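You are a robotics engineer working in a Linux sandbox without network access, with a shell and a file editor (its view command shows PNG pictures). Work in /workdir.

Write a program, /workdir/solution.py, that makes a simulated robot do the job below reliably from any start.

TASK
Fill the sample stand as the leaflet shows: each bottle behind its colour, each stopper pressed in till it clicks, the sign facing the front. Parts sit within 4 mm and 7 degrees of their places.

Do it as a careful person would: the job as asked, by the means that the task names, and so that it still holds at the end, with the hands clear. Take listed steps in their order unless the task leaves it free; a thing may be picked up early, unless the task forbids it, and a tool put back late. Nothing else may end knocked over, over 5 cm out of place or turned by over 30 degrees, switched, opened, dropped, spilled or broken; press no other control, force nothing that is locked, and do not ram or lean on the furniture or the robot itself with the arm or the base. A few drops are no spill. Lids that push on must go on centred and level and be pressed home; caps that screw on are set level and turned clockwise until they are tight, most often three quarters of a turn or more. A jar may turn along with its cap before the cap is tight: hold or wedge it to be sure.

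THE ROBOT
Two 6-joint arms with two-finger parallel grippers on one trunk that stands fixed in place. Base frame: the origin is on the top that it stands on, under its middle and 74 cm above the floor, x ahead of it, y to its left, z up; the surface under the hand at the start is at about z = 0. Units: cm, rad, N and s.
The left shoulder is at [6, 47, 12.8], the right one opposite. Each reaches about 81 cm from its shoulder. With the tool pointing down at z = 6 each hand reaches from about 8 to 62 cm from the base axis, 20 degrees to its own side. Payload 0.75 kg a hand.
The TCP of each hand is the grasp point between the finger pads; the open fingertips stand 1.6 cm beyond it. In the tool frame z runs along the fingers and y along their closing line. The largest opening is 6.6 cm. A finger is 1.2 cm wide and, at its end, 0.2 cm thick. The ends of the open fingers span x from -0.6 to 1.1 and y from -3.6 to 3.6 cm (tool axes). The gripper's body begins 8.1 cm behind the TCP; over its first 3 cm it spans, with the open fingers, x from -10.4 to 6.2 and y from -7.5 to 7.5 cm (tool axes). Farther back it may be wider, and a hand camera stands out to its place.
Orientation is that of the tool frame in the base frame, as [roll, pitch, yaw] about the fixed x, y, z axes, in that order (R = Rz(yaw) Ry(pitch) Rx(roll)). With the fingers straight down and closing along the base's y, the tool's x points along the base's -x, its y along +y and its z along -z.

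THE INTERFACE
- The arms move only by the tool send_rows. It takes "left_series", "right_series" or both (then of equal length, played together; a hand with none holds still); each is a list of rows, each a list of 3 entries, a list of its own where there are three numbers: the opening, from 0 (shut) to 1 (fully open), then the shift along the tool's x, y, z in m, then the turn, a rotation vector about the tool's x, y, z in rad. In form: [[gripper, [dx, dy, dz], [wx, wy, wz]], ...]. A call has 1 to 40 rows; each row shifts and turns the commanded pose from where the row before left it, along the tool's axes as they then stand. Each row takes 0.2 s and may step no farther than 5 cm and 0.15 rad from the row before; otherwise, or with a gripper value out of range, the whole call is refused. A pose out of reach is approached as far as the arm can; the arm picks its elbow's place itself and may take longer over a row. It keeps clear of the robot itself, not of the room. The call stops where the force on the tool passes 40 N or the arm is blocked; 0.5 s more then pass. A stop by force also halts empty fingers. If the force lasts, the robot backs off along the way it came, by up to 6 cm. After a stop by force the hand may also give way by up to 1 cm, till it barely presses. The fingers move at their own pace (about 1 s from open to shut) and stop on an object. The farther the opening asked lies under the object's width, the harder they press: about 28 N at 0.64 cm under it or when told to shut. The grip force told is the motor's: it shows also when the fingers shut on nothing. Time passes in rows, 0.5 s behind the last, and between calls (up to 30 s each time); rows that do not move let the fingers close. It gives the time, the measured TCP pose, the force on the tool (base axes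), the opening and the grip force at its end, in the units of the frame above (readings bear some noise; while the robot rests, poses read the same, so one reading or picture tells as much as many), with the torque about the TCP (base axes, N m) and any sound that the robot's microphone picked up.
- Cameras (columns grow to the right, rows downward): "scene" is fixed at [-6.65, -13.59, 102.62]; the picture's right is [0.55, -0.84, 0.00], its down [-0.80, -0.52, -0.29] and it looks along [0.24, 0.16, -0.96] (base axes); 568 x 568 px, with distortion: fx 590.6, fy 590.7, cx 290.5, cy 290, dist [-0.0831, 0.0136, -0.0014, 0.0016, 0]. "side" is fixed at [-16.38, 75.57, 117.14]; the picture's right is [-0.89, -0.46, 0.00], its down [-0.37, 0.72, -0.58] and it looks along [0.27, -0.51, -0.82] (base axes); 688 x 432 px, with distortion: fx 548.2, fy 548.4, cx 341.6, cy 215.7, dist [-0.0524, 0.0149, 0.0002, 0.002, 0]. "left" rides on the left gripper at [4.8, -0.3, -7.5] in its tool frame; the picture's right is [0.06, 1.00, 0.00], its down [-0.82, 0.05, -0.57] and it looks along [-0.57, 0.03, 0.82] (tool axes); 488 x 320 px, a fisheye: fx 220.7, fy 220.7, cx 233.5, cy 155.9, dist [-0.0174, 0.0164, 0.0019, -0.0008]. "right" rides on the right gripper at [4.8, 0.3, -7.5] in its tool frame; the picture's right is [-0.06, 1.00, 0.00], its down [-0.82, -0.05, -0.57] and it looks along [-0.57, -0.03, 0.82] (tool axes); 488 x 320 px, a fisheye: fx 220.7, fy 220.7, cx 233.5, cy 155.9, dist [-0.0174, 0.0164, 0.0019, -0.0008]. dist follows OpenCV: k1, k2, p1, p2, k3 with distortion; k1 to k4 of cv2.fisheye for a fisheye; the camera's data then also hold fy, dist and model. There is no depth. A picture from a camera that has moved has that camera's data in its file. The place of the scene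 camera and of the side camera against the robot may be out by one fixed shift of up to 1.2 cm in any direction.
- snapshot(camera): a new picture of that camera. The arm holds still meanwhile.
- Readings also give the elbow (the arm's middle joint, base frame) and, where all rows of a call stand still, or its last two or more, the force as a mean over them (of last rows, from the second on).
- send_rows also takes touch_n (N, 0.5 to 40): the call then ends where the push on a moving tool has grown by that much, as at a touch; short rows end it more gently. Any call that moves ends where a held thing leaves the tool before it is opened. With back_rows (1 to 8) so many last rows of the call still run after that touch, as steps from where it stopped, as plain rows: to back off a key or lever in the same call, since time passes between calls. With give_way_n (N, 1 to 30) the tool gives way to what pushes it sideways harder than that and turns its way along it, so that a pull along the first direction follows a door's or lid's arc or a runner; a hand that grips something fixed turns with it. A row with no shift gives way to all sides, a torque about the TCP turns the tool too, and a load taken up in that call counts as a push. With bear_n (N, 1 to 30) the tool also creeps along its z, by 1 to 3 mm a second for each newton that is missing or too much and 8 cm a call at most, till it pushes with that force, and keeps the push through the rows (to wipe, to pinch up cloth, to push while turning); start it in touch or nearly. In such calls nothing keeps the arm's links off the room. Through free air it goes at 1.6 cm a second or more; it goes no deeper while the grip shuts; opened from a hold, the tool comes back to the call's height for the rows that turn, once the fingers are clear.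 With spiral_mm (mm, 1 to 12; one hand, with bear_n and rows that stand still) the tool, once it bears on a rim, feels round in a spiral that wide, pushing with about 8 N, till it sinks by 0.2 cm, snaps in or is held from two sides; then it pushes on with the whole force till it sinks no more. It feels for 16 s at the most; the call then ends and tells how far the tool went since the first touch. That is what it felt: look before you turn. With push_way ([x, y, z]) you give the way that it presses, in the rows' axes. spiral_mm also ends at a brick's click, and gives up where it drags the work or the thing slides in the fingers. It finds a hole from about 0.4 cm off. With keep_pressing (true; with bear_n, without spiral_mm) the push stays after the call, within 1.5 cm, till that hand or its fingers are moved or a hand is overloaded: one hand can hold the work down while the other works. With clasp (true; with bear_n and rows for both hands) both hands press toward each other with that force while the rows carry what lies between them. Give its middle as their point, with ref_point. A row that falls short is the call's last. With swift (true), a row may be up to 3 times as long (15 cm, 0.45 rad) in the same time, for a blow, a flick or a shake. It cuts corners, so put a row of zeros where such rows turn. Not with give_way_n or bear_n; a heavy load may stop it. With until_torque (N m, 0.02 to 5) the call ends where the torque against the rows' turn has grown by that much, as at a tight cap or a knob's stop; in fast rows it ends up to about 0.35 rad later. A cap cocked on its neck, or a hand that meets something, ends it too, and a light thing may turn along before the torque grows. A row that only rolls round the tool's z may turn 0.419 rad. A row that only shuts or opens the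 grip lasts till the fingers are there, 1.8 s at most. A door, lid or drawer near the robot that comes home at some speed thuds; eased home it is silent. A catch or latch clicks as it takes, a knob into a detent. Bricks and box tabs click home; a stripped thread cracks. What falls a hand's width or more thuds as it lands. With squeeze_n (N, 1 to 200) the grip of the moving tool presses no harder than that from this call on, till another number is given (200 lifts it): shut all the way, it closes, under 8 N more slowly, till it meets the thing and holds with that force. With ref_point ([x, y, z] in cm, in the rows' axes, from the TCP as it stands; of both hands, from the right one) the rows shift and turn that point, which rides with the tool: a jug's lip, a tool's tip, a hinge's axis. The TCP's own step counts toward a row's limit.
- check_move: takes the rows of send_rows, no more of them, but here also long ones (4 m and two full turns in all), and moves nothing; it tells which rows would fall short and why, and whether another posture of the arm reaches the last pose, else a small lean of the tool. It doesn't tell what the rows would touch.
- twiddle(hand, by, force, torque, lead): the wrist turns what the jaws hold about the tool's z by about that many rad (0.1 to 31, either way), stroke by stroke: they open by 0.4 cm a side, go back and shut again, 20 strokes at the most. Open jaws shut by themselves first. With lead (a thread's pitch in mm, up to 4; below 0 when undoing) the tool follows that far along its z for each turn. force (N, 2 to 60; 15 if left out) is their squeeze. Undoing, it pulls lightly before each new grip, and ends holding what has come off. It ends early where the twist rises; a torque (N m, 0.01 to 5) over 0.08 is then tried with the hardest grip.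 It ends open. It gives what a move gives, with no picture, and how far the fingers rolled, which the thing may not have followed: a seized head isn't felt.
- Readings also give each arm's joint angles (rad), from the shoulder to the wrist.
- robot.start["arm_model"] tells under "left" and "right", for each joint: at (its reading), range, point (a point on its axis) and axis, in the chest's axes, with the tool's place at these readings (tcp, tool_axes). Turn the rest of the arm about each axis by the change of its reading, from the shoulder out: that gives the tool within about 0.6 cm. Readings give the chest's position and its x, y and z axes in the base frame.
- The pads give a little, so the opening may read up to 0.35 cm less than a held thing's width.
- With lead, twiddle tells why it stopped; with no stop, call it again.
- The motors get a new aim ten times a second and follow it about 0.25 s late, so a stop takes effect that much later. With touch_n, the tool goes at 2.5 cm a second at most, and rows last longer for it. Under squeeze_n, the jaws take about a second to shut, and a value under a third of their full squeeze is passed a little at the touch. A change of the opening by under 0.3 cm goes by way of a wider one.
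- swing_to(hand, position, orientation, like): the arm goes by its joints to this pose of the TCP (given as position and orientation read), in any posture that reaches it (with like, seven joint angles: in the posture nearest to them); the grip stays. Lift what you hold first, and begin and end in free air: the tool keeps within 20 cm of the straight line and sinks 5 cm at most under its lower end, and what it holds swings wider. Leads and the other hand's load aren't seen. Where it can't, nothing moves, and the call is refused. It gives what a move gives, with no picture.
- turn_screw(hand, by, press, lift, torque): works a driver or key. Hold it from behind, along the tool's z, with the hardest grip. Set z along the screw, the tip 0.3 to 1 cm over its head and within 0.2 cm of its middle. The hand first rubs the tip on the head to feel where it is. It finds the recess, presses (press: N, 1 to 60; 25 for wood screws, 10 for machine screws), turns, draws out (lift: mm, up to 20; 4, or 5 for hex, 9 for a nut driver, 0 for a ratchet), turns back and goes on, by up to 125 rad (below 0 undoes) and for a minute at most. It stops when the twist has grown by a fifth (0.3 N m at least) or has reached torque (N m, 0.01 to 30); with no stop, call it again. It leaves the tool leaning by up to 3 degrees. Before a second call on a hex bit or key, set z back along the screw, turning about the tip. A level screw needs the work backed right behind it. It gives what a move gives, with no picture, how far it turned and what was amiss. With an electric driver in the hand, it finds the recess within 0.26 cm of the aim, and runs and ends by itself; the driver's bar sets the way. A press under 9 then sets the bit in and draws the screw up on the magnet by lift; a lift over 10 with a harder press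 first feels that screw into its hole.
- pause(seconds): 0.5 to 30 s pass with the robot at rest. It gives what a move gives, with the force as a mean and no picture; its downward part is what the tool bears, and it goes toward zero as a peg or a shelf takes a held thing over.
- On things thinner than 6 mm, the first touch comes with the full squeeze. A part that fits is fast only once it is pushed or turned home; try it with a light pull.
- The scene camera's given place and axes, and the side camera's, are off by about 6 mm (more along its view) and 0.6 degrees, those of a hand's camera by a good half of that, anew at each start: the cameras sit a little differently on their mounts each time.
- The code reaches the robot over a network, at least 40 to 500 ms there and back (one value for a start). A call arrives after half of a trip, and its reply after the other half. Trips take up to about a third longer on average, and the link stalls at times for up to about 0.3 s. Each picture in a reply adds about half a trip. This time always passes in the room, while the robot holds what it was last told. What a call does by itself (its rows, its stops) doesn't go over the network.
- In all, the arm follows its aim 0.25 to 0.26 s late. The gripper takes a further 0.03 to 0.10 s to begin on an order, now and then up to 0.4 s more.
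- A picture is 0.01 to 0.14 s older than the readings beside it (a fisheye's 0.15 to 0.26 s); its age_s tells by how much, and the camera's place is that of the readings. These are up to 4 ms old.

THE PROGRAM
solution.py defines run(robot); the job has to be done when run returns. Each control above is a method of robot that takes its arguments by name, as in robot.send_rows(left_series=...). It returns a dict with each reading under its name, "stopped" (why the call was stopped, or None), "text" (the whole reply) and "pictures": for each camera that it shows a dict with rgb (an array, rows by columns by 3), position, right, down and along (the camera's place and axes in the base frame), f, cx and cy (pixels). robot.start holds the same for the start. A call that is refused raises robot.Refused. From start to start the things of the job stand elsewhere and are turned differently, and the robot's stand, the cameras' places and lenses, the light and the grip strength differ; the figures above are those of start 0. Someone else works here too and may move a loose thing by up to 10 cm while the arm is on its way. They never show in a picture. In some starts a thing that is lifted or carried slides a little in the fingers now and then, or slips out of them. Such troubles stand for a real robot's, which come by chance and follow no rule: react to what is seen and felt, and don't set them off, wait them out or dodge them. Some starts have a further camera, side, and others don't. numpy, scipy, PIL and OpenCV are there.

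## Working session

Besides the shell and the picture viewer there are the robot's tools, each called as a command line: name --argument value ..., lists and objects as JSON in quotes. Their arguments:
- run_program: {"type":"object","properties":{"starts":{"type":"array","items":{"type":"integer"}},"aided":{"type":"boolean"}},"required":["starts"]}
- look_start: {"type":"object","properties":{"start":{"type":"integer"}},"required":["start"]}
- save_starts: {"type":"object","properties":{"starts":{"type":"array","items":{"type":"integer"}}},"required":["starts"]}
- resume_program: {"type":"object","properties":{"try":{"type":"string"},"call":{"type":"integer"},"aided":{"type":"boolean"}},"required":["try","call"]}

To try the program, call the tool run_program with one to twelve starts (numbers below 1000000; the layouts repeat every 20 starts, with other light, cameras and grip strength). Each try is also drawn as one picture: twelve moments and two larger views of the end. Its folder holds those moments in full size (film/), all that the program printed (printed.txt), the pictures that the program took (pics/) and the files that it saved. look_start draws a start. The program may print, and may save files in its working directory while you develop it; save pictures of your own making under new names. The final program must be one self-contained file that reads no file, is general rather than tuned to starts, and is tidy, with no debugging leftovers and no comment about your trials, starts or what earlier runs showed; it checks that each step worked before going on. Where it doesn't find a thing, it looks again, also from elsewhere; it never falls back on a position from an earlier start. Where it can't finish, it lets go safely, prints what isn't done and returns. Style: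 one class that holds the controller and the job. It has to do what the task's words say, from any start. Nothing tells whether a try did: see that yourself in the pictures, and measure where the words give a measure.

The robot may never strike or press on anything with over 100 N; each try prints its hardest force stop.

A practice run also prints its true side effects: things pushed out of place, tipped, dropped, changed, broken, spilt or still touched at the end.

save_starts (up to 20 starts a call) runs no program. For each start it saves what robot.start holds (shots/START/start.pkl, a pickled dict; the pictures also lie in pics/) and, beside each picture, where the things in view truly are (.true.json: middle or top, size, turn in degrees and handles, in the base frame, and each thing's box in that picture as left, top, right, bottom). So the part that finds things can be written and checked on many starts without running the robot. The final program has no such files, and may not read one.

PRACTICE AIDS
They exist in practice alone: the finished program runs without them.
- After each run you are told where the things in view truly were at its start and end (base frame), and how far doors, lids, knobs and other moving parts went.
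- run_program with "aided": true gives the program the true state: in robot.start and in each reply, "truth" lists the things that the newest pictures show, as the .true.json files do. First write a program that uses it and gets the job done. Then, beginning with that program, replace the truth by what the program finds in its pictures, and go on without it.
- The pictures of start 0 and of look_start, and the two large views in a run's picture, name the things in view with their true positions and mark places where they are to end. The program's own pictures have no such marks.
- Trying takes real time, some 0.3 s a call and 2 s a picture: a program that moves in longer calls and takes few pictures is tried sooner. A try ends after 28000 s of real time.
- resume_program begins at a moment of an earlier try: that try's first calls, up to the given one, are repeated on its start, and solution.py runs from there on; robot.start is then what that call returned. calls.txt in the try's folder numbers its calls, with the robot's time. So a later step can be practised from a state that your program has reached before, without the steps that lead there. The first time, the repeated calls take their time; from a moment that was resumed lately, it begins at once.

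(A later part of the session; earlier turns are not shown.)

```bash
cd /workdir; cat src/d_see.py
```

```text
# ------------------------------------------------------------------ the filter's make-up

# An arm's errors: joint offsets, shift of its base, sag of two joints, offsets that wander with the posture.
WANDER = np.array([0.002, 0.003, 0.003, 0.005, 0.005, 0.005])
ARM_SIGMA = np.r_[[0.008] * 3, [0.045] * 3, [0.8] * 3, 0.004, 0.004, WANDER]
EYE = {camera: camera + ' camera' for camera in ('scene', 'side') + HANDS}
SIZES = {**dict.fromkeys(HANDS, len(ARM_SIGMA)), **dict.fromkeys([*EYE.values(), *KIND], 6)}
STATES = sum(SIZES.values())
INDEX = {name: slice(end - SIZES[name], end) for name, end in zip(SIZES, np.cumsum(list(SIZES.values())))}
TABLE = (34, 0), (40, 70)       # middle and half size of the part that is searched
TABLE_TOP = square((30, 0), (30, 65), 2.5)
STEP = {'stand': 1.2, 'tray': 1.0, 'leaflet': 1.5, 'sign': 0.8, 'bottle': 0.6, 'stopper': 0.5}
RATING = {'stand': 0.3, 'tray': 0.45, 'leaflet': 0.4, 'sign': 0.15, 'bottle': 0.25, 'stopper': 0.3}
FAINT_RATING, LEAST_RESEMBLANCE = 0.12, 20


def sigma(level, height, tilt, yaw, pose=np.eye(4)):
    """The covariance of a pose, in its own frame."""
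    change = adjoint(frame(axes=pose[:3, :3].T))
    return change @ np.diag([level, level, height, tilt, tilt, yaw]) ** 2 @ change.T


class SampleStandJob:
    """Sees the things, moves the arms and does the job."""

    def __init__(self, robot):
        self.robot, self.reply = robot, robot.start
        self.arm = {hand: np.zeros(len(ARM_SIGMA)) for hand in HANDS}
        self.spread = np.zeros((STATES, STATES))
        self.parent, self.local, self.gain, self.shoulder = {}, {}, {}, {}
        for hand in HANDS:
            self.spread[INDEX[hand], INDEX[hand]] = np.diag(ARM_SIGMA ** 2)
            self.shoulder[hand] = np.add(self.reply['chest position'], self.reply['arm_model'][hand]['point'][1])
        for camera, picture in self.reply['pictures'].items():
            if camera in HANDS:
                mount = inv(self.reading(camera)) @ camera_pose(picture)
                self.place(EYE[camera], camera, mount, sigma(0.3, 0.3, 0.004, 0.004))
            else:
                self.place(EYE[camera], None, camera_pose(picture), sigma(1.0, 1.4, 0.012, 0.012))
        self.opening = dict.fromkeys(HANDS, FULL_OPENING)
        self.calibrated, self.done, self.shunned, self.decoys, self.clicked = set(), set(), [], [], False

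    # -------------------------------------------------------------- where things are

    def reading(self, hand):
        axes = Rotation.from_euler('xyz', self.reply[hand + '_orientation']).as_matrix()
        return frame(self.reply[hand + '_position'], axes)

    def joints(self, hand):
        return np.delete(self.reply[hand + '_joint angles'], 2)

    def width(self, hand):
        return self.reply[hand + '_width']

    def accept(self, reply):
        """Take new readings; the farther the joints have gone, the more their offsets have wandered."""
        before = {hand: self.joints(hand) for hand in HANDS}
        self.reply = reply
        self.clicked = self.clicked or 'snap' in reply.get('heard', '')
        for hand in HANDS:
            kept = np.exp(-norm(self.joints(hand) - before[hand]) / 0.8)
            part = slice(INDEX[hand].stop - 6, INDEX[hand].stop)
            self.arm[hand][-6:] *= kept
            self.spread[part] *= kept
            self.spread[:, part] *= kept
            self.spread[part, part] += (1 - kept ** 2) * np.diag(WANDER ** 2)

    @staticmethod
    def joint_error(q, arm):
        forearm = np.sin(q[1] + q[2])
        return arm[:6] + arm[11:] + (0, arm[9] * (np.sin(q[1] + 0.2) + forearm), arm[10] * forearm, 0, 0, 0)

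    def true_tool(self, hand, arm):
        """The pose of the tool, if the arm has these errors."""
        q = self.joints(hand)
        change = forward(hand, q + self.joint_error(q, arm))[0] @ inv(forward(hand, q)[0])
        return frame(self.shoulder[hand] + arm[6:9]) @ change @ frame(-self.shoulder[hand]) @ self.reading(hand)

    def joints_for(self, hand, pose):
        q = backward(hand, frame(-self.shoulder[hand] - self.arm[hand][6:9]) @ pose)
        return q - self.joint_error(q, self.arm[hand])

    def reading_for(self, hand, pose):
        return frame(self.shoulder[hand]) @ forward(hand, self.joints_for(hand, pose))[0]

    def where(self, name):
        """The pose of a hand's tool, a camera or a thing; each rides on its parent, None being the room."""
        if name is None:
            return np.eye(4)
        if name in HANDS:
            return self.true_tool(name, self.arm[name])
        return self.where(self.parent[name]) @ self.local[name]

    def slope(self, name):
        """How that pose changes, in its own frame, with the filter's state."""
        slope = np.zeros((6, STATES))
        if name in HANDS:
            back, nudges = inv(self.where(name)), 1e-4 * np.eye(len(ARM_SIGMA))
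            changes = [untwist(back @ self.true_tool(name, self.arm[name] + nudge)) for nudge in nudges]
            slope[:, INDEX[name]] = 1e4 * np.transpose(changes)
        elif name is not None:
            slope = adjoint(inv(self.local[name])) @ self.slope(self.parent[name])
            slope[:, INDEX[name]] += np.eye(6)
        return slope

    def relation(self, base, name):
        """The pose of one thing in the frame of another, and its slope."""
        pose = inv(self.where(base)) @ self.where(name)
        return pose, self.slope(name) - adjoint(inv(pose)) @ self.slope(base)

    def place(self, name, parent, pose, spread):
        """Know a thing anew."""
        self.parent[name], self.local[name] = parent, pose
        self.spread[INDEX[name]] = self.spread[:, INDEX[name]] = 0
        self.loosen(name, spread)

    def loosen(self, name, spread):
        self.spread[INDEX[name], INDEX[name]] += spread

    def attach(self, name, parent):
        """Let a thing ride on another from now on."""
        change = np.eye(STATES)
        self.local[name], change[INDEX[name]] = self.relation(parent, name)
        self.parent[name] = parent
        self.spread = change @ self.spread @ change.T

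    def forget(self, name):
        for child in [child for child, parent in self.parent.items() if parent == name]:
            self.forget(child)
        self.parent.pop(name, None)
        self.local.pop(name, None)



    def middle(self, name):
        return apply(self.where(name), MIDDLE[KIND[name]] * Z)

    def load(self, hand):
        """The part that the hand holds, or None."""
        return next((name for name in PARTS if self.parent.get(name) == hand), None)

    def rides(self, name, *bases):
        """Whether a thing is one of the bases or rides on one."""
        return name in bases or name in KIND and self.rides(self.parent[name], *bases)

    def solids(self, *left_out):
        """The solids of all things that are known, but for the named ones and what rides on them."""
        return [solid for name in KIND if name in self.local and not self.rides(name, *filter(None, left_out))
                for solid in moved(self.where(name), SOLIDS[KIND[name]])]

    def limb(self, hand, pose=None):
        """The solids of an arm as it stands, or with its tool at the pose."""
        q = self.joints(hand) if pose is None else self.joints_for(hand, pose)
        pose = self.where(hand) if pose is None else pose
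        shoulder = self.shoulder[hand] + self.arm[hand][6:9]
        elbow, wrist = shoulder + forward(hand, q)[1:]
        return moved(pose, GRIPPER + fingers(self.width(hand))) + [
            rod(shoulder, elbow, 4), rod(elbow, wrist, 3.5), rod(wrist, apply(pose, -14 * Z), 3.5)]

    def body(self, base=ARM_BASE):
        return [TRUNK] + [solid for hand in HANDS for solid in moved(flat(*self.shoulder[hand][:2]), base)]

    # -------------------------------------------------------------- seeing

    def look(self, camera):
        """A new picture, balanced, with a mask of the part that is free of the hand's own fingers."""
        view = dict(self.robot.snapshot(camera=camera)['pictures'][camera], camera=camera, likeness={})
        view['pose'] = self.where(EYE[camera])
        view['lens'] = np.zeros(view['rgb'].shape[:2], np.uint8)
        view['lens'][2:-2, 2:-2] = 255
        view['free'] = view['lens'].copy()
        if camera in HANDS:
            mask_hand(view, self.local[EYE[camera]], self.width(camera))
        gain = table_gain(view, TABLE_TOP[~blocked(view['pose'][:3, 3], TABLE_TOP, self.screens(view, None))])
        if gain is not None:
            self.gain[camera] = gain
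        view['image'] = cv2.GaussianBlur((view['rgb'] * self.gain.get(camera, 1.0)).astype(np.float32), (0, 0), 0.7)
        view['burnt'] = cv2.blur(view['rgb'], (3, 3)) > 245
        return view

    def screens(self, view, name):
        """The solids that may hide a thing in the picture, but for those that ride on it."""
        arms = [solid for hand in HANDS if hand != view['camera'] for solid in self.limb(hand)]
        return self.solids(name) + arms + self.body()

    def search(self, view, name, centre, reach, attitudes, barred=()):
        """The rating and the pose at which the picture best shows a thing, within reach of the centre."""
        kind, eye, screens = KIND[name], view['pose'][:3, 3], self.screens(view, name)
        step = min(STEP[kind], np.min(reach) / 4)
        poses = scatter(square(centre, reach, step), attitudes)
        core = cells(view, poses, [CORE[kind]])
        poses = poses[((view['free'][core] > 0) & (likeness(view, 'table')[core] < 0.6))[:, 0]]
        if len(poses):
            core = apply(poses, [CORE[kind]])[:, 0]
            poses = poses[~blocked(eye, core, screens) & (distance(core, self.solids(name) + list(barred)) > 0.2)]
        if not len(poses):
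            return 0.0, None
        for share in (0.5, 0.25, 0.12, 0):
            ratings = rate(view, MARKS[name], facing(poses, eye) if kind in ROUND else poses)
            best = poses[np.argsort(-ratings)[:20]]
            poses = jostle(best, share * step, share * np.array([0] if len(attitudes) == 1 else [-0.1, 0, 0.1]))
        return ratings.max(), best[0]

    def play(self, name):
        """The covariance of the ways in which a thing may have been moved without notice."""
        parent = self.parent[name]
        if parent in HANDS:
            change = adjoint(inv(self.local[name]) @ frame(PAD))
            return change @ np.diag([0.4, 0.03, 0.5, 0.006, 0.1, 0.006]) ** 2 @ change.T
        if parent == 'stand' or parent in BOTTLES:
            return sigma(0.2, 0.6, 0.04, 0.01)
        return sigma(0.8, 0.02, 0.002, 0.06, self.where(name))

    def outline(self, view, name):
        """A function that gives the edges of a thing which nothing hides from the eye."""
        screens = self.screens(view, name)
        riders = [solid for other in KIND if other in self.local and other != name and self.rides(other, name)
                  for solid in moved(inv(self.where(name)) @ self.where(other), SOLIDS[KIND[other]])]

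        def visible(eye):
            model = OUTLINES[name](eye)
            return model[~blocked(eye, model[:, :3], moved(inv(view['guess']), screens) + riders)]
        return visible

    def in_sight(self, view, name):
        """Whether enough of a thing's edges should show in the picture for it to be fitted."""
        view['guess'] = self.where(name)
        seen = inv(view['pose']) @ view['guess']
        points = self.outline(view, name)(inv(seen)[:3, 3])[:, :3]
        shown = np.sum(view['free'][cells(view, view['guess'][None], points)] > 0)
        return shown > LEAST_EDGES[KIND[name]] / LEAST_SHARE[KIND[name]] and norm(seen[:3, 3]) < 45

    def expect(self, view, name):
        """The pose at which a thing should show in the camera's frame, its slope and its covariance."""
        seen, slope = self.relation(EYE[view['camera']], name)
        return seen, slope, slope @ self.spread @ slope.T + picture_noise(name, seen)

    def learn(self, view, name, outline, fitted):
        """Update the filter from the edges of a thing that were found at the fitted pose."""
        while True:
            seen, slope, spread = self.expect(view, name)
            _, _, fitted, left = fit_edges(view, seen, spread, outline, (2, 2), fitted)
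            gain = self.spread @ slope.T @ inv(spread)
            news = untwist(inv(seen) @ fitted)
            change = gain @ news
            for hand in HANDS:
                self.arm[hand] += change[INDEX[hand]]
            for other in self.local:
                self.local[other] = self.local[other] @ twist(change[INDEX[other]])
            if max(abs(change[INDEX[hand]][:6]).max() for hand in HANDS) < 0.02:
                break
        self.spread = self.spread - gain @ (spread - left) @ gain.T
        self.spread = (self.spread + self.spread.T) / 2
        view['pose'] = self.where(EYE[view['camera']])

    def observe(self, view, name, guesses, least_share):
        """Fit a thing's edges from each guess of its pose, the likeliest first, and learn from the best fit."""
        seen, _, spread = self.expect(view, name)
        play, outline, fits = self.play(name), self.outline(view, name), []
        for guess in guesses:
            view['guess'], start = guess, inv(view['pose']) @ guess
            widest = np.clip(0.6 * view['f'] / norm(apply(start, CORE[KIND[name]])), 4, 12)
            fits.append(fit_edges(view, start, spread + play, outline, np.geomspace(widest, 2, 6), start))
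        favour = 1.8 if self.parent[name] in HANDS else 1.0
        good, share, fitted, left = max(fits, key=lambda fit: fit[0] * fit[1] * (favour if fit is fits[0] else 1))
        view['guess'], news = view['pose'] @ fitted, untwist(inv(seen) @ fitted)
        surprise = news @ np.linalg.solve(spread + left, news) > 25
        if good < LEAST_EDGES[KIND[name]] * (1.5 if surprise else 1) or share < least_share:
            return False
        if surprise:
            self.loosen(name, play * max(1, news @ np.linalg.solve(spread + play, news)))
        self.learn(view, name, outline, fitted)
        return True

    def observe_fingers(self, view):
        """Learn from the fingers' edges how the camera sits on the hand."""
        hand, bare = view['camera'], dict(view, free=view['lens'])
        model = finger_outline(self.width(hand))
        seen, _, spread = self.expect(view, hand)
        good, share, fitted, _ = fit_edges(bare, seen, spread, lambda eye: model, (24, 24, 16, 12, 8, 5, 3, 2), seen)
        if good < 50 or share < 0.6:
            return False
        self.learn(bare, hand, lambda eye: model, fitted)
        return True

    def track(self, view, name, reach=0.0):
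        """Observe a thing where it should be or, as it may have been moved, within reach of there."""
        pose, kind, parent = self.where(name), KIND[name], self.parent[name]
        guesses = [pose]
        if (name, parent) == ('sign', 'stand'):
            guesses += [self.seat(name) @ frame(axes=turn(lean * X)) for lean in SIGN_LEANS]
        if parent in HANDS:
            guesses += [self.where(parent) @ slide @ self.local[name] for slide in SLIDES]
        elif reach:
            turns = [0] if kind in ROUND and tilt_of(pose) < 0.3 else np.arange(-1, 1.01, 0.1) * min(0.2 * reach, 1)
            attitudes = [frame(pose[2, 3] * Z, turn(angle * Z) @ pose[:3, :3]) for angle in turns]
            rating, found = self.search(view, name, pose[:3, 3], reach, attitudes)
            guesses += [found] if rating > RATING[kind] else []
        return self.observe(view, name, guesses, LEAST_SHARE[kind])

    def follow(self, view, *names):
        """Follow things that are known by their colours alone, if they have been moved."""
        for name in [name for name in names if name in self.local]:
            pose = self.where(name)
            attitudes = [flat(0, 0, yaw_of(pose) + angle) for angle in np.arange(-1, 1.01, 0.125)]
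            rating, found = self.search(view, name, pose[:3, 3], 12, attitudes)
            if rating > max(RATING[name], rate(view, MARKS[name], pose[None])[0] + 0.15):
                self.place(name, None, found, sigma(0.5, 0.02, 0.002, 0.04))

    def candidates(self, view, name, area, attitudes, least):
        """The ratings and poses of the few places in an area at which the picture may show a thing, the best first."""
        barred = list(self.decoys)
        for _ in range(3):
            rating, pose = self.search(view, name, *area, attitudes, barred)
            if rating <= least:
                return
            yield rating, pose
            barred.append(post(3, -4, 4, frame(apply(pose, CORE[KIND[name]]))))

    def discover(self, view, names):
        """Search the whole picture for things that stand on the table, the surest first."""
        for name in sorted(names, key=lambda name: -self.search(view, name, *TABLE, RESTS[KIND[name]])[0]):
            for _, pose in self.candidates(view, name, TABLE, RESTS[KIND[name]], RATING[KIND[name]]):
                pose = faced(view, pose) if name == 'sign' else pose
                self.place(name, None, pose, sigma(1.0, 0.02, 0.002, 0.05))
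                if name not in OUTLINES or self.observe(view, name, [pose], SURE_SHARE):
                    break
                self.forget(name)

    def resting(self, views, name, centre):
        """The resemblance and the pose at which the pictures best show a round part that has fallen near the centre."""
        middle, places = MIDDLE[KIND[name]] * Z, square(centre, 4.5, 0.45)
        supports = {base: moved(self.where(base), SOLIDS[base]) for base in SUPPORTS}
        others = [solid for other in KIND if other in self.local and other not in SUPPORTS and other != name
                  for solid in moved(self.where(other), SOLIDS[KIND[other]])] + self.body()
        for base, (_, height) in SUPPORTS.items():
            places[distance(places + Z, supports[base]) < 0.3, 2] = height
        for view in views:
            grounds = {colour: covered(view, centre, supports[base]) for base, (colour, _) in SUPPORTS.items()}
            view['evidence'] = evidence(view, list({colour for *_, colour in SECTIONS[name]}), {'table': 1, **grounds},
                                        (view['free'] > 0) & ~covered(view, centre, others))
        fits = []
        for attitude in FALLEN[KIND[name]]:
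            poses = scatter(places, [attitude])
            for step in (0.3, 0.15, 0):
                scores = resemblance(views, name, poses) * (distance(apply(poses, [middle])[:, 0], others) > 0.6)
                pose = poses[scores.argmax()]
                heights = (-1, 0, 1) if pose[2, 3] > attitude[2, 3] + 0.1 else (0,)
                poses = scatter(step * grid((-1, 0, 1), (-1, 0, 1), heights), [pose])
            fits.append((scores.max(), pose))
        return max(fits, key=lambda fit: fit[0])
```

```bash
cd /workdir; cat src/e_move.py src/f_plan.py
```

```text
    # -------------------------------------------------------------- weighing poses

    def bearing(self, hand, place):
        return heading(place - self.shoulder[hand])

    def strain(self, hand, pose, slack=0.0):
        """A cost for being near the arm's limits; infinite beyond them."""
        q = self.joints_for(hand, pose)
        margin = np.r_[q - JOINT_MIN, JOINT_MAX - q]
        if margin.min() < -slack:
            return np.inf
        return 2.5 * np.sum(np.maximum(1 - margin / COMFORT, 0) ** 2) + 0.2 * q[3] ** 2 + 0.05 * q[5] ** 2

    def dislike(self, pose):
        """A cost for holding the tool as it was when something went wrong."""
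        return 2.0 * sum(norm(pose[:2, 3] - other[:2, 3]) < 3 and norm(pose[:3, :3] - other[:3, :3]) < 0.6
                         for other in self.shunned)

    @staticmethod
    def room(poses, shape, solids, table=True):
        """The least gap, beyond what they need, between the points of a shape at the poses and the solids."""
        points = apply(np.array(poses), shape[0])
        gaps = distance(points, solids)
        return np.min((np.minimum(gaps, points[..., 2]) if table else gaps) - shape[1])

    def obstacles(self, hand, *left_out):
        return self.solids(*left_out) + self.body() + self.limb(OTHER[hand], self.parking(OTHER[hand]))

    def easiest(self, hand, poses, rise, opening, hard, soft):
        """The cost and the best of the poses to come straight down on, clear of hard and far from soft solids."""
        shape, best = hand_points(opening), (np.inf, None)
        strains = [self.strain(hand, pose) + self.strain(hand, raised(pose, rise)) + self.dislike(pose)
                   for pose in poses]
        for k in np.argsort(strains):
            if strains[k] >= best[0]:
                break
            way = [raised(poses[k], height) for height in np.linspace(0, rise, 4)]
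            cost = strains[k] + 4 * max(1 - self.room(way, shape, soft, table=False) / 1.5, 0) ** 2
            if cost < best[0] and self.room(way, shape, hard) > 0 and self.permitted(hand, way[::-1], opening):
                best = cost, poses[k]
        return best

    def permitted(self, hand, way, opening):
        """Whether the robot lets the tool go through the poses; it is asked only if they pass near an arm's base."""
        if self.room(way, hand_points(opening), self.body(BASE_GUARD), table=False) > 0:
            return True
        way = arc(self.where(hand), way[0], self.shoulder[hand])[::3] + way
        series = rows([self.reading(hand)] + [self.reading_for(hand, pose) for pose in way], opening)
        return 'short' not in self.robot.check_move(**{hand + '_series': series})['text']

    def vantages(self, hand, point, yaws, reach, slant, avoid):
        """Poses from which the hand's camera sees the point, those nearest to the wished one first."""
        options = []
        for yaw, aside, steeper, farther in grid(yaws, wrap(circle(20)), (-0.2, 0, 0.2, 0.4, 0.6), (0, 5, 10, 16)):
            pose = viewpoint(point, yaw + aside, reach + farther, slant + steeper)
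            cost = 2 * aside ** 2 + 6 * steeper ** 2 + 0.15 * farther
            options.append((cost + self.strain(hand, pose) if cost < 12 else np.inf, pose))
        costs, poses = map(np.array, zip(*options))
        costs += 4 * blocked(point, (poses @ self.local[EYE[hand]])[:, :3, 3], self.solids())
        shape, solids = hand_points(self.opening[hand]), self.obstacles(hand) + self.body(BASE_GUARD) + list(avoid)
        return (poses[k] for k in np.argsort(costs)
                if costs[k] < np.inf and self.room([poses[k]], shape, solids) > (2 if hand in self.calibrated else 4))

    def parking(self, hand):
        """Out of the other arm's way; with a load, well within the table's edge."""
        x, y, yaw = (28, 45, 0) if self.load(hand) else (23, 64, 0.8)
        return tool((x, y * SIDE[hand], 28), yaw * SIDE[hand])

    def aloft(self, hand, pose, height):
        """The pose lifted to the height and drawn in till the arm reaches it."""
        pose = raised(pose, max(height - pose[2, 3], 0))
        wrist = apply(pose, -HAND_LENGTH * Z) - self.shoulder[hand] - self.arm[hand][6:9]
        excess = norm(wrist[:2]) - np.sqrt(max(59.0 ** 2 - wrist[2] ** 2, 0))
        return frame(-max(excess, 0) * unit(wrist * (1, 1, 0))) @ pose

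    def route(self, hand, goal):
        """Poses that lead up, across and down to the goal, no higher than the things on the way require."""
        start, load, pivot = self.where(hand), self.load(hand), self.shoulder[hand]
        points, need = hand_points(self.width(hand) if load else max(self.opening[hand], self.width(hand)))
        if load:
            carried = skin(moved(self.local[load], SOLIDS[KIND[load]]))
            points, need = np.vstack([points, carried]), np.r_[need, np.full(len(carried), 0.2)]
        shape, solids = (points, need), self.solids(load) + self.body(ARM_BASE + BASE_GUARD) + self.limb(OTHER[hand])
        ends = min(self.room([start, goal], shape, solids) - 0.2, 0.3)
        best = (-np.inf, None)
        for extra, radius in grid((0, 3, 6, 9, 13, 18), (0, 38)):
            height = max(start[2, 3], goal[2, 3]) + extra
            up, over = self.aloft(hand, start, height), self.aloft(hand, goal, height)
            stops = [up, over]
            if radius:
                bearings = [self.bearing(hand, pose[:3, 3]) for pose in stops]
                stops[1:1] = [self.drawn_in(hand, pose, bearing, radius) for pose, bearing in zip(stops, bearings)]
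            across = [pose for a, b in zip(stops, stops[1:]) for pose in arc(a, b, pivot)]
            path = line(start, up) + across + line(over, goal)
            if all(self.strain(hand, pose, slack=0.1) < np.inf for pose in across + [goal]):
                spare = min(self.room(across, shape, solids) - 1.5, self.room(path, shape, solids) - ends)
                spare -= 0.5 * any(self.strain(hand, pose) == np.inf for pose in across)
                best = max(best, (spare, path), key=lambda option: option[0])
                if spare >= 0:
                    break
        return best[1] if best[0] > -1.2 else None

    def drawn_in(self, hand, pose, bearing, radius):
        """The pose with its wrist brought to a middling radius and its yaw in line with the arm."""
        axes = turn((bearing - yaw_of(pose)) * Z) @ pose[:3, :3]
        place = self.shoulder[hand] + turn(bearing * Z) @ (radius * X) + HAND_LENGTH * axes[:, 2]
        return frame((*place[:2], pose[2, 3]), axes)

    # -------------------------------------------------------------- moving

    def send(self, hand, targets, hold=1, **options):
        """Go through the poses, given as they should read. False if a touch ended the move."""
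        shoulder, poses = frame(self.shoulder[hand]), [self.reading(hand)]
        for target in targets:
            poses += line(poses[-1], shoulder @ within_limits(hand, inv(shoulder) @ target), 4.5, 0.14)
        series = rows(poses + poses[-1:] * hold, self.opening[hand])
        for first in range(0, len(series), 40):
            self.accept(self.robot.send_rows(**{hand + '_series': series[first:first + 40]}, **options))
            stopped, text = self.reply['stopped'], self.reply['text']
            if 'as much as was asked' in text or 'bear_n' in options:
                return False
            if stopped or targets and 'short by' in text:
                self.check_load(hand)
                raise RuntimeError(f'the {hand} arm was stopped: {stopped or "out of reach"}')
        return True

    def reach_any(self, hand, goals):
        """Go to the first of the goals to which there is a free way; False if there is none."""
        path = next(filter(None, (self.route(hand, goal) for goal in goals)), None)
        if path:
            self.send(hand, [self.reading_for(hand, raised(pose, 0.5)) for pose in path])
            self.check_load(hand)
        return bool(path)

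    def travel(self, hand, goal):
        if not self.reach_any(hand, [goal]):
            raise RuntimeError(f'the {hand} hand finds no free way')

    def visit(self, hand, point, yaws, reach, slant=0.55, avoid=()):
        """Bring the hand's camera to where it sees the point; False if it can't get there."""
        return self.reach_any(hand, islice(self.vantages(hand, point, yaws, reach, slant, avoid), 0, 60, 2))

    def park(self, hand):
        if norm(self.where(hand)[:3, 3] - self.parking(hand)[:3, 3]) > 5:
            self.opening[hand] = 0 if self.load(hand) else FULL_OPENING
            self.travel(hand, self.parking(hand))

    def grip(self, hand, opening, hold=2):
        self.opening[hand] = opening
        self.send(hand, [], hold)

    def slide(self, hand, shift, step, **options):
        start = self.reading(hand)
        return self.send(hand, line(start, frame(shift) @ start, step), **options)

    def lift(self, hand, height):
        """Go straight up; the joints' friction would draw the tool inward as it starts."""
        start = self.reading(hand)
        outward = turn(self.bearing(hand, start[:3, 3]) * Z) @ (0.3, 0, 1)
        top = self.aloft(hand, self.where(hand), self.where(hand)[2, 3] + height)
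        first = frame(outward) @ start
        last = frame(outward + top[:3, 3] - self.where(hand)[:3, 3]) @ start
        self.send(hand, line(start, first, 0.6) + line(first, last, 1.0))
        self.check_load(hand)

    def lower(self, hand, z, force, beyond=0.0):
        """Go straight down to a height, or till something holds the tool up; returns how far that is above."""
        self.clicked = False
        for _ in range(6):
            before = self.where(hand)[2, 3]
            if before < z + 0.15 or self.clicked:
                break
            free = self.slide(hand, (z - beyond - before) * Z, 0.4, touch_n=force)
            if not free and before - self.where(hand)[2, 3] < 0.25:
                break
        return self.where(hand)[2, 3] - z

    def settle(self, hand, goal, tip, tolerance):
        """Come down on the goal always the same way, so that the joints' friction acts alike each time."""
        target = self.reading_for(hand, goal)
        above = raised(target, SETTLE_RISE)
        aside = frame(turn(self.bearing(hand, goal[:3, 3]) * Z) @ (0, 0.9, 0.4)) @ above
        for _ in range(4):
            self.send(hand, [aside, aside, above] + line(above, target, 0.7))
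            miss = apply(self.reading(hand), tip) - apply(target, tip)
            askew = untwist(self.reading(hand) @ inv(target))[3:]
            if norm(miss[:2]) < tolerance and abs(miss[2]) < 0.4 and norm(askew) < 0.02:
                break
        self.check_load(hand)

    def align(self, hand, goal, tips, tolerance, watch):
        """Settle on goal() and watch() by turns, till the tips lie over their places."""
        for attempt in range(5):
            if norm(self.where(hand)[:2, 3] - goal()[:2, 3]) > 2 or self.where(hand)[2, 3] > goal()[2, 3] + 5:
                self.travel(hand, raised(goal(), SETTLE_RISE))
            self.settle(hand, goal(), tips.mean(0), 0.7 * tolerance)
            watch()
            miss = apply(self.where(hand), tips) - apply(goal(), tips)
            if norm(miss[:, :2], axis=1).max() < tolerance * (1 + 0.25 * attempt):
                return
        raise RuntimeError(f'the {hand} hand does not come to rest on its mark')

    def check_load(self, hand):
        name = self.load(hand)
        if name and not self.holds(hand, name):
            raise RuntimeError(f'{name} has slipped out of the fingers')

    def holds(self, hand, name):
        least, most = WIDTH[KIND[name]]
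        return least < self.width(hand) < most

    # -------------------------------------------------------------- choosing hands and grips

    def grips(self, name):
        """Groups of tool poses that hold a part; those of a group hold it alike."""
        pose, kind = self.where(name), KIND[name]
        if kind == 'sign':
            return [[pose @ grip] for grip in SIGN_GRIPS]
        if tilt_of(pose) < 0.3:
            return [[pinch(apply(pose, PAD_HEIGHT[kind] * Z), yaw, lean) for yaw in circle(24)] for lean in LEANS]
        if tilt_of(pose) > 2.8:
            pad = apply(pose, (MIDDLE[kind] + 0.3) * Z)
            return [[pinch(pad, yaw, lean) for yaw in circle(24)] for lean in LYING_LEANS]
        return [[pinch(apply(pose, height * Z), heading(pose[:3, 2]) + flip, lean)]
                for height, flip, lean in grid(LYING_PADS[kind], (0, np.pi), LYING_LEANS)]

    def picking(self, hand, name, poses, extra=()):
        """The cost and the best of the tool poses for taking a part."""
        kind = KIND[name]
        return self.easiest(hand, poses, PICK_RISE[kind] + SETTLE_RISE + 1, OPENING[kind],
                            self.obstacles(hand) + list(extra),
                            self.obstacles(hand, name, 'holder') if kind != 'stopper' else self.obstacles(hand, 'tray'))

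    def seat(self, name):
        base, pose = SEATS[name]
        return self.where(base) @ pose

    def placing(self, hand, name, held):
        """The cost and the best tool pose for seating a part that lies so in the hand."""
        kind, seat = KIND[name], self.seat(name)
        poses = [seat @ flat(0, 0, spin) @ inv(held) for spin in circle(24 if kind in ROUND else 1)]
        soft = [solid for other in ('leaflet',) + PARTS if other in self.local and other not in (name, SEATS[name][0])
                for solid in moved(self.where(other), SOLIDS[KIND[other]])]
        cost, pose = self.easiest(hand, poses, CLEAR_HEIGHT - seat[2, 3], OPENING[kind],
                                  self.obstacles(hand, name), soft + self.body())
        return cost + awkwardness(held), pose

    def best_placing(self, name):
        """The least cost at which a bottle or a stopper could be seated, by either hand with any grip."""
        pad = PAD_HEIGHT[KIND[name]] * Z
        return min(self.placing(hand, name, inv(pinch(pad, 0, lean)))[0] for hand in HANDS for lean in LEANS)

    def setting(self, hand, name, held):
        """The cost and the tool pose for putting a part on the table: upright, else on its side, else as it is held."""
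        kind, choices = KIND[name], [[np.eye(4)]]
        if kind in ROUND:
            choices += [LAID[kind], [grounded((tool((0, 0, 0), 0) @ held)[:3, :3], SOLIDS[kind])]]
        for rank, attitudes in enumerate(choices):
            cost, pose = self.free_spot(hand, name, held, attitudes)
            if pose is not None:
                break
        return cost + rank * LAYING_COST, pose

    def free_spot(self, hand, name, held, attitudes):
        """The cost and the tool pose for putting a part down in one of the attitudes, if possible between the arms."""
        solids, part = self.obstacles(hand, name), (skin(SOLIDS[KIND[name]]), 1.5)
        spots = grid(np.arange(12, 50, 3), np.arange(-39, 40, 3), [2])
        gaps = distance(spots, solids, 9)
        reaches = np.max([norm(spots - self.shoulder[side], axis=1) for side in HANDS], 0)
        best = (np.inf, None)
        for count, k in enumerate(k for k in np.argsort(reaches - 2 * gaps) if gaps[k] > 4):
            places = [flat(*spots[k, :2], spin) @ attitude for spin in circle(16) for attitude in attitudes]
            poses = [place @ inv(held) for place in places
                     if self.strain(hand, place @ inv(held)) < np.inf and self.room([place], part, solids, False) > 0]
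            best = min(best, self.easiest(hand, poses, 8, FULL_OPENING, solids, solids), key=lambda option: option[0])
            if best[0] < 1.5 or count >= (60 if name == 'sign' and best[1] is None else 5):
                break
        return best

    def handover(self, hand, held, offers):
        """The cost, the sign's pose and the other hand's grip for passing it on; offers lists (cost, grip)."""
        other, shape = OTHER[hand], hand_points(OPENING['sign'])
        giver = moved(inv(held), GRIPPER + fingers(OPENING['sign']))
        best = (np.inf, None, None)
        for cost, grip in offers:
            if cost >= best[0]:
                break
            way = [raised(grip, height) for height in (-PICK_RISE['sign'] - 1, 0, 3, 6)]
            if self.room(way, shape, giver, table=False) < 0.6:
                continue
            for pose in MEETINGS:
                total = cost + self.strain(hand, raised(pose @ inv(held), 5))
                total += self.strain(other, raised(pose @ grip, 7)) if total < best[0] else 0
                if total < best[0] and self.room([pose @ inv(held), pose @ grip], shape, self.solids('sign')) > 2:
                    best = total, pose, grip
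        return best

    def offers(self, hand):
        """The grips with which a hand could seat the sign, with their costs, the cheapest first."""
        costs = [self.placing(hand, 'sign', inv(grip))[0] for grip in SIGN_GRIPS]
        return [(costs[k], SIGN_GRIPS[k]) for k in np.argsort(costs) if costs[k] < np.inf]

    def detour(self, hand, name):
        """A function that gives the cost of seating a part, held in a given way, by passing it on first."""
        if name == 'sign':
            offers = self.offers(OTHER[hand])
            return lambda held: PASSING_COST + awkwardness(held) + self.handover(hand, held, offers)[0]
        best = self.best_placing(name)
        return lambda held: PASSING_COST + awkwardness(held) + best + self.setting(hand, name, held)[0]

    def choose_grip(self, name):
        """The hand and the tool pose with which a part is best taken, seeing where it has to go, or twice None."""
        options = []
        for hand in HANDS:
            for poses in self.grips(name):
                cost, pose = self.picking(hand, name, poses)
                if pose is not None:
                    held = centred(inv(pose) @ self.where(name), KIND[name])
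                    options.append([cost + self.placing(hand, name, held)[0], hand, pose, cost, held])
        if not options:
            return None, None
        best, detours = min(options, key=lambda option: option[0]), {}
        for option in sorted(options, key=lambda option: option[3] + awkwardness(option[4])):
            _, hand, _, cost, held = option
            if cost + PASSING_COST + awkwardness(held) < best[0]:
                detours[hand] = detours.get(hand) or self.detour(hand, name)
                option[0] = min(option[0], cost + detours[hand](held))
                best = min(best, option, key=lambda option: option[0])
        if best[0] == np.inf:
            raise RuntimeError(f'no grip brings {name} to its place')
        return best[1:3]

    def choose_push(self, name):
        """The hand, its first pose and the shift with which a push on one end best brings a part into the open."""
        pose, kind = self.where(name), KIND[name]
        part, solids = (skin(SOLIDS[kind]), 0), self.solids(name) + self.body()
        best = (np.inf, None, None, None)
        for end, aside in grid((0, np.pi), (-0.5, -0.25, 0, 0.25, 0.5)):
            way = heading(pose[:3, 2]) + end
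            tip = apply(pose, MIDDLE[kind] * Z) - turn(way * Z) @ (MIDDLE[kind] + 2, -1.2 * aside, 0)
            shift = turn((way + aside) * Z) @ (PUSH_LENGTH * X)
            gaps = [self.room([frame(share * shift) @ pose], part, solids, False) for share in (0, 0.3, 0.6, 0.85)]
            if min(gaps) < gaps[0] - 0.3:
                continue
            for hand in HANDS:
                obstacles = self.obstacles(hand, name)
                poses = [pinch(tip, yaw, lean) for yaw, lean in grid(circle(16), LEANS)]
                poses = [start for start in poses if self.strain(hand, frame(shift) @ start) < np.inf and
                         self.room(line(start, frame(shift) @ start), hand_points(0), obstacles) > 0]
                cost, start = self.easiest(hand, poses, 6, 0, self.obstacles(hand), obstacles)
                best = min(best, (cost - 3 * min(gaps[-1], 3), hand, start, shift), key=lambda option: option[0])
        if best[0] == np.inf:
            raise RuntimeError(f'{name} is out of reach')
        return best[1:]
```

```bash
cd /workdir; cat src/g_job.py
```

```text
    # -------------------------------------------------------------- looking for things

    def overviews(self):
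        """Pictures of the table, from one place after the other."""
        for camera in [camera for camera in ('scene', 'side') if EYE[camera] in self.local]:
            for hand in HANDS:
                self.park(hand)
            yield self.look(camera)
        for hand in [hand for hand in HANDS if not self.load(hand)]:
            if 'stand' in self.local:
                self.calibrate(hand)
            for point in LOOKOUTS * (1, SIDE[hand], 1):
                self.park(OTHER[hand])
                if self.visit(hand, point, [self.bearing(hand, point)], 36):
                    yield self.look(hand)

    def find(self, *names):
        """Look from more and more places till all the things are found standing on the table."""
        stand_missing = 'stand' in names
        for view in self.overviews():
            for kind in STEP:
                self.discover(view, [name for name in names if KIND[name] == kind and name not in self.local])
                if kind == 'stand' and 'stand' in self.local and self.track(view, 'stand', 12):
                    stand_missing = False
                if kind == 'sign' and view['camera'] in self.calibrated:
                    for name in self.glance(view, BOTTLES):
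                        self.identify(view, name)
            missing = [name for name in names if name not in self.local or name == 'stand' and stand_missing]
            if not missing:
                return
        raise RuntimeError('not found: ' + ', '.join(missing))

    def seek(self, name):
        """Look for a lost bottle or stopper, and examine each place at which it may have come to rest."""
        kind = KIND[name]
        for view in self.overviews():
            self.track(view, 'stand', 12)
            self.follow(view, 'tray')
            areas = [(TABLE, 0)] + [((self.where(base)[:2, 3], 17), height) for base, (_, height) in SUPPORTS.items()]
            found = [candidate for area, height in areas for candidate in self.candidates(
                view, name, area, [raised(pose, height) for pose in FALLEN[kind][:26:2]], FAINT_RATING)]
            for _, pose in sorted(found, key=lambda candidate: -candidate[0])[:4]:
                point = apply(pose, MIDDLE[kind] * Z)
                if distance(point[None], self.decoys)[0] > 0 and self.examine(name, point):
                    return
        raise RuntimeError(f'not found: {name}')

    def examine(self, name, point):
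        """Work out from three sides how a round part lies near the point; False if it isn't there."""
        self.forget(name)
        hand = min(HANDS, key=lambda hand: norm(point - self.shoulder[hand]))
        self.park(OTHER[hand])
        self.opening[hand] = FULL_OPENING
        views = [self.look(hand) for aside in (-1.2, 0, 1.2)
                 if self.visit(hand, point, [self.bearing(hand, point) + aside], 23, 0.6)]
        score, pose = self.resting(views, name, point) if views else (0, None)
        if score < LEAST_RESEMBLANCE:
            self.decoys.append(post(3, -5, 5, frame(point)))
            return False
        self.place(name, None, pose, sigma(0.2, 0.2 if point[2] > 2.2 else 0.05, 0.02, 0.08, pose))
        self.track(views[-1], name)
        return True

    def survey(self):
        self.find(*[name for name in ('stand', 'leaflet', 'tray', 'sign') + BOTTLES if name not in self.local])
        self.place('holder', 'sign', frame(-self.where('sign')[2, 3] * Z), sigma(0.1, 0.1, 0.01, 0.01))
        for name, seat in zip(STOPPERS, TRAY_SEATS):
            self.place(name, 'tray', frame(seat), sigma(0.1, 0.04, 0.01, 0.01))
        for hand in HANDS[::-1]:
            self.calibrate(hand)

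    def calibrate(self, hand):
        """Learn the errors of an arm and its camera by looking at the stand from all round."""
        if hand in self.calibrated:
            return
        self.park(OTHER[hand])
        fingers_seen, stand_seen = self.observe_fingers(self.look(hand)), 0
        for aside, reach, slant in CALIBRATION_VIEWS:
            point = apply(self.where('stand'), STAND_TOP * Z)
            self.visit(hand, point, [self.bearing(hand, point) + aside], reach, slant)
            view = self.look(hand)
            fingers_seen += self.observe_fingers(view)
            stand_seen += self.track(view, 'stand', 2 if stand_seen else 8) or self.track(view, 'stand', 14)
            if fingers_seen and stand_seen >= 4:
                self.calibrated.add(hand)
                return
        raise RuntimeError(f'the {hand} camera could not be calibrated')

    def glance(self, view, names):
        """Follow those of the loose parts that should be in sight; yields the ones that are seen."""
        for name in names:
            if self.parent.get(name, 'lost') is None and self.in_sight(view, name):
                if self.track(view, name, 2) or self.track(view, name, 12):
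                    yield name

    def inspect(self, hand, name):
        """Look at a part that is to be taken, and at those that stand round it."""
        view = self.look(hand)
        if self.parent[name] == 'tray':
            self.follow(view, 'tray')
        if not (self.track(view, name, 2) or self.parent[name] != 'tray' and self.track(view, name, 12)):
            return None
        list(self.glance(view, [other for other in BOTTLES + ('sign',) if other != name]))
        return view

    def identify(self, view, name):
        """Whether a bottle's label has the colour that it was taken for; if not, the two bottles change names."""
        pose = facing(self.where(name)[None], view['pose'][:3, 3])
        colour = max(BOTTLES, key=lambda colour: rate(view, MARKS[colour][:2], pose)[0])
        if colour == name or self.parent.get(colour):
            return True
        self.forget(name)
        for new, place in ((name, self.local.get(colour)), (colour, pose[0])):
            if place is not None:
                self.place(new, None, place, sigma(0.5, 0.02, 0.002, 0.01, place))
        return False

    def check_face(self, view):
        """Make sure that the sign's print is on the side that is taken for its front."""
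        pose = self.where('sign')
        if not np.allclose(faced(view, pose), pose):
            self.place('sign', None, faced(view, pose), sigma(0.3, 0.02, 0.002, 0.02))
            self.track(view, 'sign')

    # -------------------------------------------------------------- taking parts

    def approach(self, hand, name, yaw):
        """A close picture of a part, from one side after the other; a part that isn't there is forgotten."""
        self.park(OTHER[hand])
        self.opening[hand] = FULL_OPENING
        for aside, reach in ((0, 20), (0.9, 26), (-0.9, 32)):
            point = apply(self.where(name), CORE[KIND[name]])
            self.visit(hand, point, yaw + aside + np.array([0.8, -0.8] if name == 'sign' else [0]), reach)
            view = self.inspect(hand, name)
            if view:
                return view
        self.forget(name)
        raise RuntimeError(f'{name} is no longer where it was')

    def fetch(self, name):
        if name not in self.local:
            return self.find(name) if name == 'sign' else self.seek(name)
        hand, pose = self.choose_grip(name)
        if hand is None:
            return self.dislodge(name)
        view = self.approach(hand, name, yaw_of(pose))
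        if self.seated(name):
            return self.done.add(name)
        if name in BOTTLES and not self.identify(view, name):
            return
        if name == 'sign':
            self.check_face(view)
        chosen, pose = self.choose_grip(name)
        if chosen == hand:
            self.grasp(hand, name, pose)
            self.lift(hand, DEPTH[KIND[name]] + 3)

    def dislodge(self, name):
        """Push a part that the fingers can't get round into the open."""
        if name == 'sign' or not self.examine(name, self.middle(name)):
            self.forget(name)
            raise RuntimeError(f'{name} is not within reach')
        if self.choose_grip(name)[0]:
            return
        hand, start, shift = self.choose_push(name)
        self.park(OTHER[hand])
        self.opening[hand] = 0
        self.align(hand, lambda: raised(start, 4), PAD[None], 0.2, lambda: None)
        if self.lower(hand, start[2, 3], 4) > 0.7:
            raise RuntimeError(f'the fingers met something beside {name}')
        self.slide(hand, shift, 0.5, touch_n=10)
        self.lift(hand, 6)
        self.examine(name, self.middle(name) + 0.8 * shift)

    def grasp(self, hand, name, pose):
        """Come down on a part with the tool at the pose and shut the fingers."""
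        kind, grip = KIND[name], inv(self.where(name)) @ pose

        def check():
            view = self.look(hand)
            if not self.track(view, name, 0 if name == 'sign' else 1.5) and self.in_sight(view, name):
                raise RuntimeError(f'{name} is not under the fingers')

        self.opening[hand] = OPENING[kind]
        self.align(hand, lambda: raised(self.where(name) @ grip, PICK_RISE[kind]), PAD[None], 0.18, check)
        if self.lower(hand, (self.where(name) @ grip)[2, 3], 6) > 0.7:
            raise RuntimeError(f'the fingers met something over {name}')
        held = inv(self.where(hand)) @ self.where(name)
        self.grip(hand, 0)
        if not self.holds(hand, name):
            raise RuntimeError(f'{name} was not gripped')
        if self.parent[name] == 'tray':
            self.loosen('tray', sigma(0.2, 0, 0, 0.015))
        if name == 'sign' and self.parent.get('holder') == 'sign':
            self.attach('holder', None)
        self.place(name, hand, centred(held, kind), np.zeros((6, 6)))
        self.loosen(name, 0.1 * self.play(name) + sigma(0.02, 0.02, 0.003, 0.003))

    # -------------------------------------------------------------- bringing them to their places

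    def deliver(self, hand, name):
        """Seat the part in the hand, or pass it on where that is easier."""
        self.park(OTHER[hand])
        held = self.local[name]
        cost, pose = self.placing(hand, name, held)
        if cost > PASSING_COST and cost >= self.detour(hand, name)(held):
            return self.hand_over(hand) if name == 'sign' else self.set_down(hand, name)
        seat = self.seat(name)
        self.travel(hand, raised(pose, CLEAR_HEIGHT - seat[2, 3]))
        if name == 'sign':
            self.send_observer(hand, pose, seat)
        if not (self.watch(hand, name)[1] or self.track(self.look('scene'), 'stand', 12)):
            return self.find('stand')
        slid = untwist(inv(held) @ self.local[name])
        if norm(self.seat(name)[:3, 3] - seat[:3, 3]) < 1.5 and norm(slid[3:5]) < 0.15:
            self.insert(hand, name, pose)

    def send_observer(self, hand, pose, sign):
        """Bring the free hand to where it sees the face of the sign, held by the other with the tool at the pose."""
        other, point = OTHER[hand], apply(sign, 6 * Z)
        avoid = self.limb(hand) + self.limb(hand, pose) + moved(sign, SOLIDS['sign'])
        self.opening[other] = FULL_OPENING
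        self.visit(other, point, yaw_of(sign) + np.array([0.5, -0.5]) * np.pi, 35, 1.0, avoid)

    def watch(self, hand, name):
        """Look at a part and its seat, at the sign also from the other hand; returns whether each showed."""
        base, seat_seen = SEATS[name][0], False
        for camera in (OTHER[hand], hand) if name == 'sign' else (hand,):
            view = self.look(camera)
            seat_seen |= self.track(view, 'stand') or self.in_sight(view, 'stand') and self.track(view, 'stand', 12)
            seat_seen |= base != 'stand' and self.track(view, base)
            part_seen = self.track(view, name)
        return part_seen, seat_seen

    def insert(self, hand, name, pose):
        """Bring a part over its seat, lower it in, let go and check it."""
        kind, (base, seat) = KIND[name], SEATS[name]
        spin = flat(0, 0, yaw_of(inv(self.seat(name)) @ pose @ self.local[name]) if kind in ROUND else 0)

        def check():
            if not self.watch(hand, name)[1]:
                raise RuntimeError(f'the seat of {name} cannot be made out')

        for aside in (0, 0, -0.2, 0.2) if kind == 'sign' else (0, 0, 0):
            def goal(height=DEPTH[kind] + 1):
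                return raised(self.seat(name) @ frame(aside * Y) @ spin @ inv(self.local[name]), height)

            self.align(hand, goal, apply(self.local[name], FEET[kind]), 0.1, check)
            if self.press(hand, name, goal(0)):
                break
            self.lift(hand, goal()[2, 3] + 1 - self.where(hand)[2, 3])
            self.loosen(name, 0.1 * self.play(name))
            check()
        else:
            raise RuntimeError(f'{name} does not go in')
        self.release(hand, name, base, seat @ spin, OPENING[kind])
        if self.watch(hand, name)[0] and self.seated(name):
            self.done.add(name)

    def press(self, hand, name, home):
        """Lower a part into its seat, a round one feeling for it if need be; True if the tool got home."""
        def arrived():
            miss = self.where(hand)[:3, 3] - home[:3, 3]
            return self.clicked if name in STOPPERS else miss[2] < 0.6 and norm(miss) < 1.2

        self.lower(hand, home[2, 3], 4, 0.4)
        for options in ({'bear_n': 8}, {'bear_n': 10, 'spiral_mm': 4}):
            if name != 'sign' and not arrived():
                self.send(hand, [], hold=8, push_way=(-self.where(hand)[2, :3]).tolist(), **options)
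        self.loosen('stand', sigma(0.1, 0, 0, 0.005))
        return arrived()

    def release(self, hand, name, parent, pose, opening):
        """Let go little by little, so that the part comes to rest between the fingers."""
        self.place(name, parent, pose, sigma(0.1 if parent else 0.3, 0.03, 0.03 if name == 'sign' else 0.005, 0.005))
        for gap in self.width(hand) + np.array([0.35, 0.7]):
            self.grip(hand, gap, hold=10 if name == 'sign' else 2)
        self.grip(hand, opening)
        self.lift(hand, PICK_RISE[KIND[name]] + 2)

    def set_down(self, hand, name):
        """Put a part on a free spot of the table; one that is laid on its side may roll and is examined."""
        _, pose = self.setting(hand, name, self.local[name])
        if pose is None:
            raise RuntimeError(f'there is no free spot for {name}')
        spot = pose @ self.local[name]
        self.travel(hand, raised(pose, 5))
        self.track(self.look(hand), name)
        pose = spot @ inv(self.local[name])
        self.settle(hand, raised(pose, 1.5), self.local[name][:3, 3], 0.4)
        if self.lower(hand, pose[2, 3], 3, 0.5) > 0.7:
            raise RuntimeError(f'something is under {name}')
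        self.release(hand, name, None, frame((*self.where(name)[:2, 3], spot[2, 3]), spot[:3, :3]), FULL_OPENING)
        if tilt_of(spot) > 0.3:
            self.examine(name, self.middle(name))

    def hand_over(self, hand):
        """Pass the sign to the other hand in the air."""
        other = OTHER[hand]
        _, meeting, grip = self.handover(hand, self.local['sign'], self.offers(other))
        if meeting is None:
            raise RuntimeError('the sign cannot be passed on')
        pose = meeting @ inv(self.local['sign'])
        self.travel(hand, raised(pose, SETTLE_RISE))
        self.settle(hand, pose, PAD, 0.5)
        self.send_observer(hand, pose, meeting)
        self.track(self.look(other), 'sign')
        self.grasp(other, 'sign', self.where('sign') @ grip)
        self.grip(hand, OPENING['sign'])
        self.lift(hand, PICK_RISE['sign'] + 2)
        self.park(hand)
        self.check_load(other)

    # -------------------------------------------------------------- the job

    def seated(self, name):
        base, seat = SEATS[name]
        if self.parent.get(name) != base:
            return False
        miss, middle = inv(seat) @ self.local[name], MIDDLE[KIND[name]] * Z
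        return norm(apply(miss, middle) - middle) < 0.33 and tilt_of(miss) < 0.1

    def recover(self):
        """After a trouble, give up what has slipped out and get the hands clear of the things."""
        for hand in HANDS:
            name = self.load(hand)
            if name and not self.holds(hand, name):
                over_seat = norm(self.middle(name)[:2] - self.seat(name)[:2, 3]) < 1
                self.forget(name)
                if over_seat:
                    self.place(name, *SEATS[name], sigma(0.1, 0.5, 0.03, 0.01))
            if not self.load(hand):
                self.grip(hand, max(self.opening[hand], min(self.width(hand) + 2, FULL_OPENING)))
            if self.where(hand)[2, 3] < 20:
                self.lift(hand, 6)

    def complete(self, name):
        """Work on a part, step by step and again after each trouble, till it is seated."""
        self.shunned, self.decoys, troubled = [], [], False
        for _ in range(24):
            if name in self.done or len(self.shunned) > 12:
                break
            if troubled:
                troubled = not self.attempt(self.recover)
            elif self.parent.get(name) in HANDS:
                troubled = not self.attempt(self.deliver, self.parent[name], name)
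            else:
                troubled = not self.attempt(self.fetch, name)
        for hand in HANDS:
            if self.load(hand):
                self.attempt(self.set_down, hand, self.load(hand))

    def attempt(self, step, *arguments):
        """Do a step; if it fails, say why and remember how the hands stood."""
        try:
            step(*arguments)
            return True
        except (RuntimeError, self.robot.Refused) as trouble:
            self.shunned += [self.where(hand) for hand in HANDS]
            self.note(trouble)
            return False

    def note(self, trouble):
        print('trouble:', trouble)

    def run(self):
        if self.attempt(self.survey) or self.attempt(self.recover) and self.attempt(self.survey):
            for name in 2 * BOTTLES + 2 * STOPPERS + 2 * ('sign',):
                if SEATS[name][0] in self.done | {'stand'} and not any(map(self.load, HANDS)):
                    self.complete(name)
        for hand in HANDS:
            self.attempt(self.park, hand)
        missing = [name for name in PARTS if name not in self.done]
        print('not done: ' + ', '.join(missing) if missing else 'the stand is filled')


def run(robot):
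    SampleStandJob(robot).run()
```

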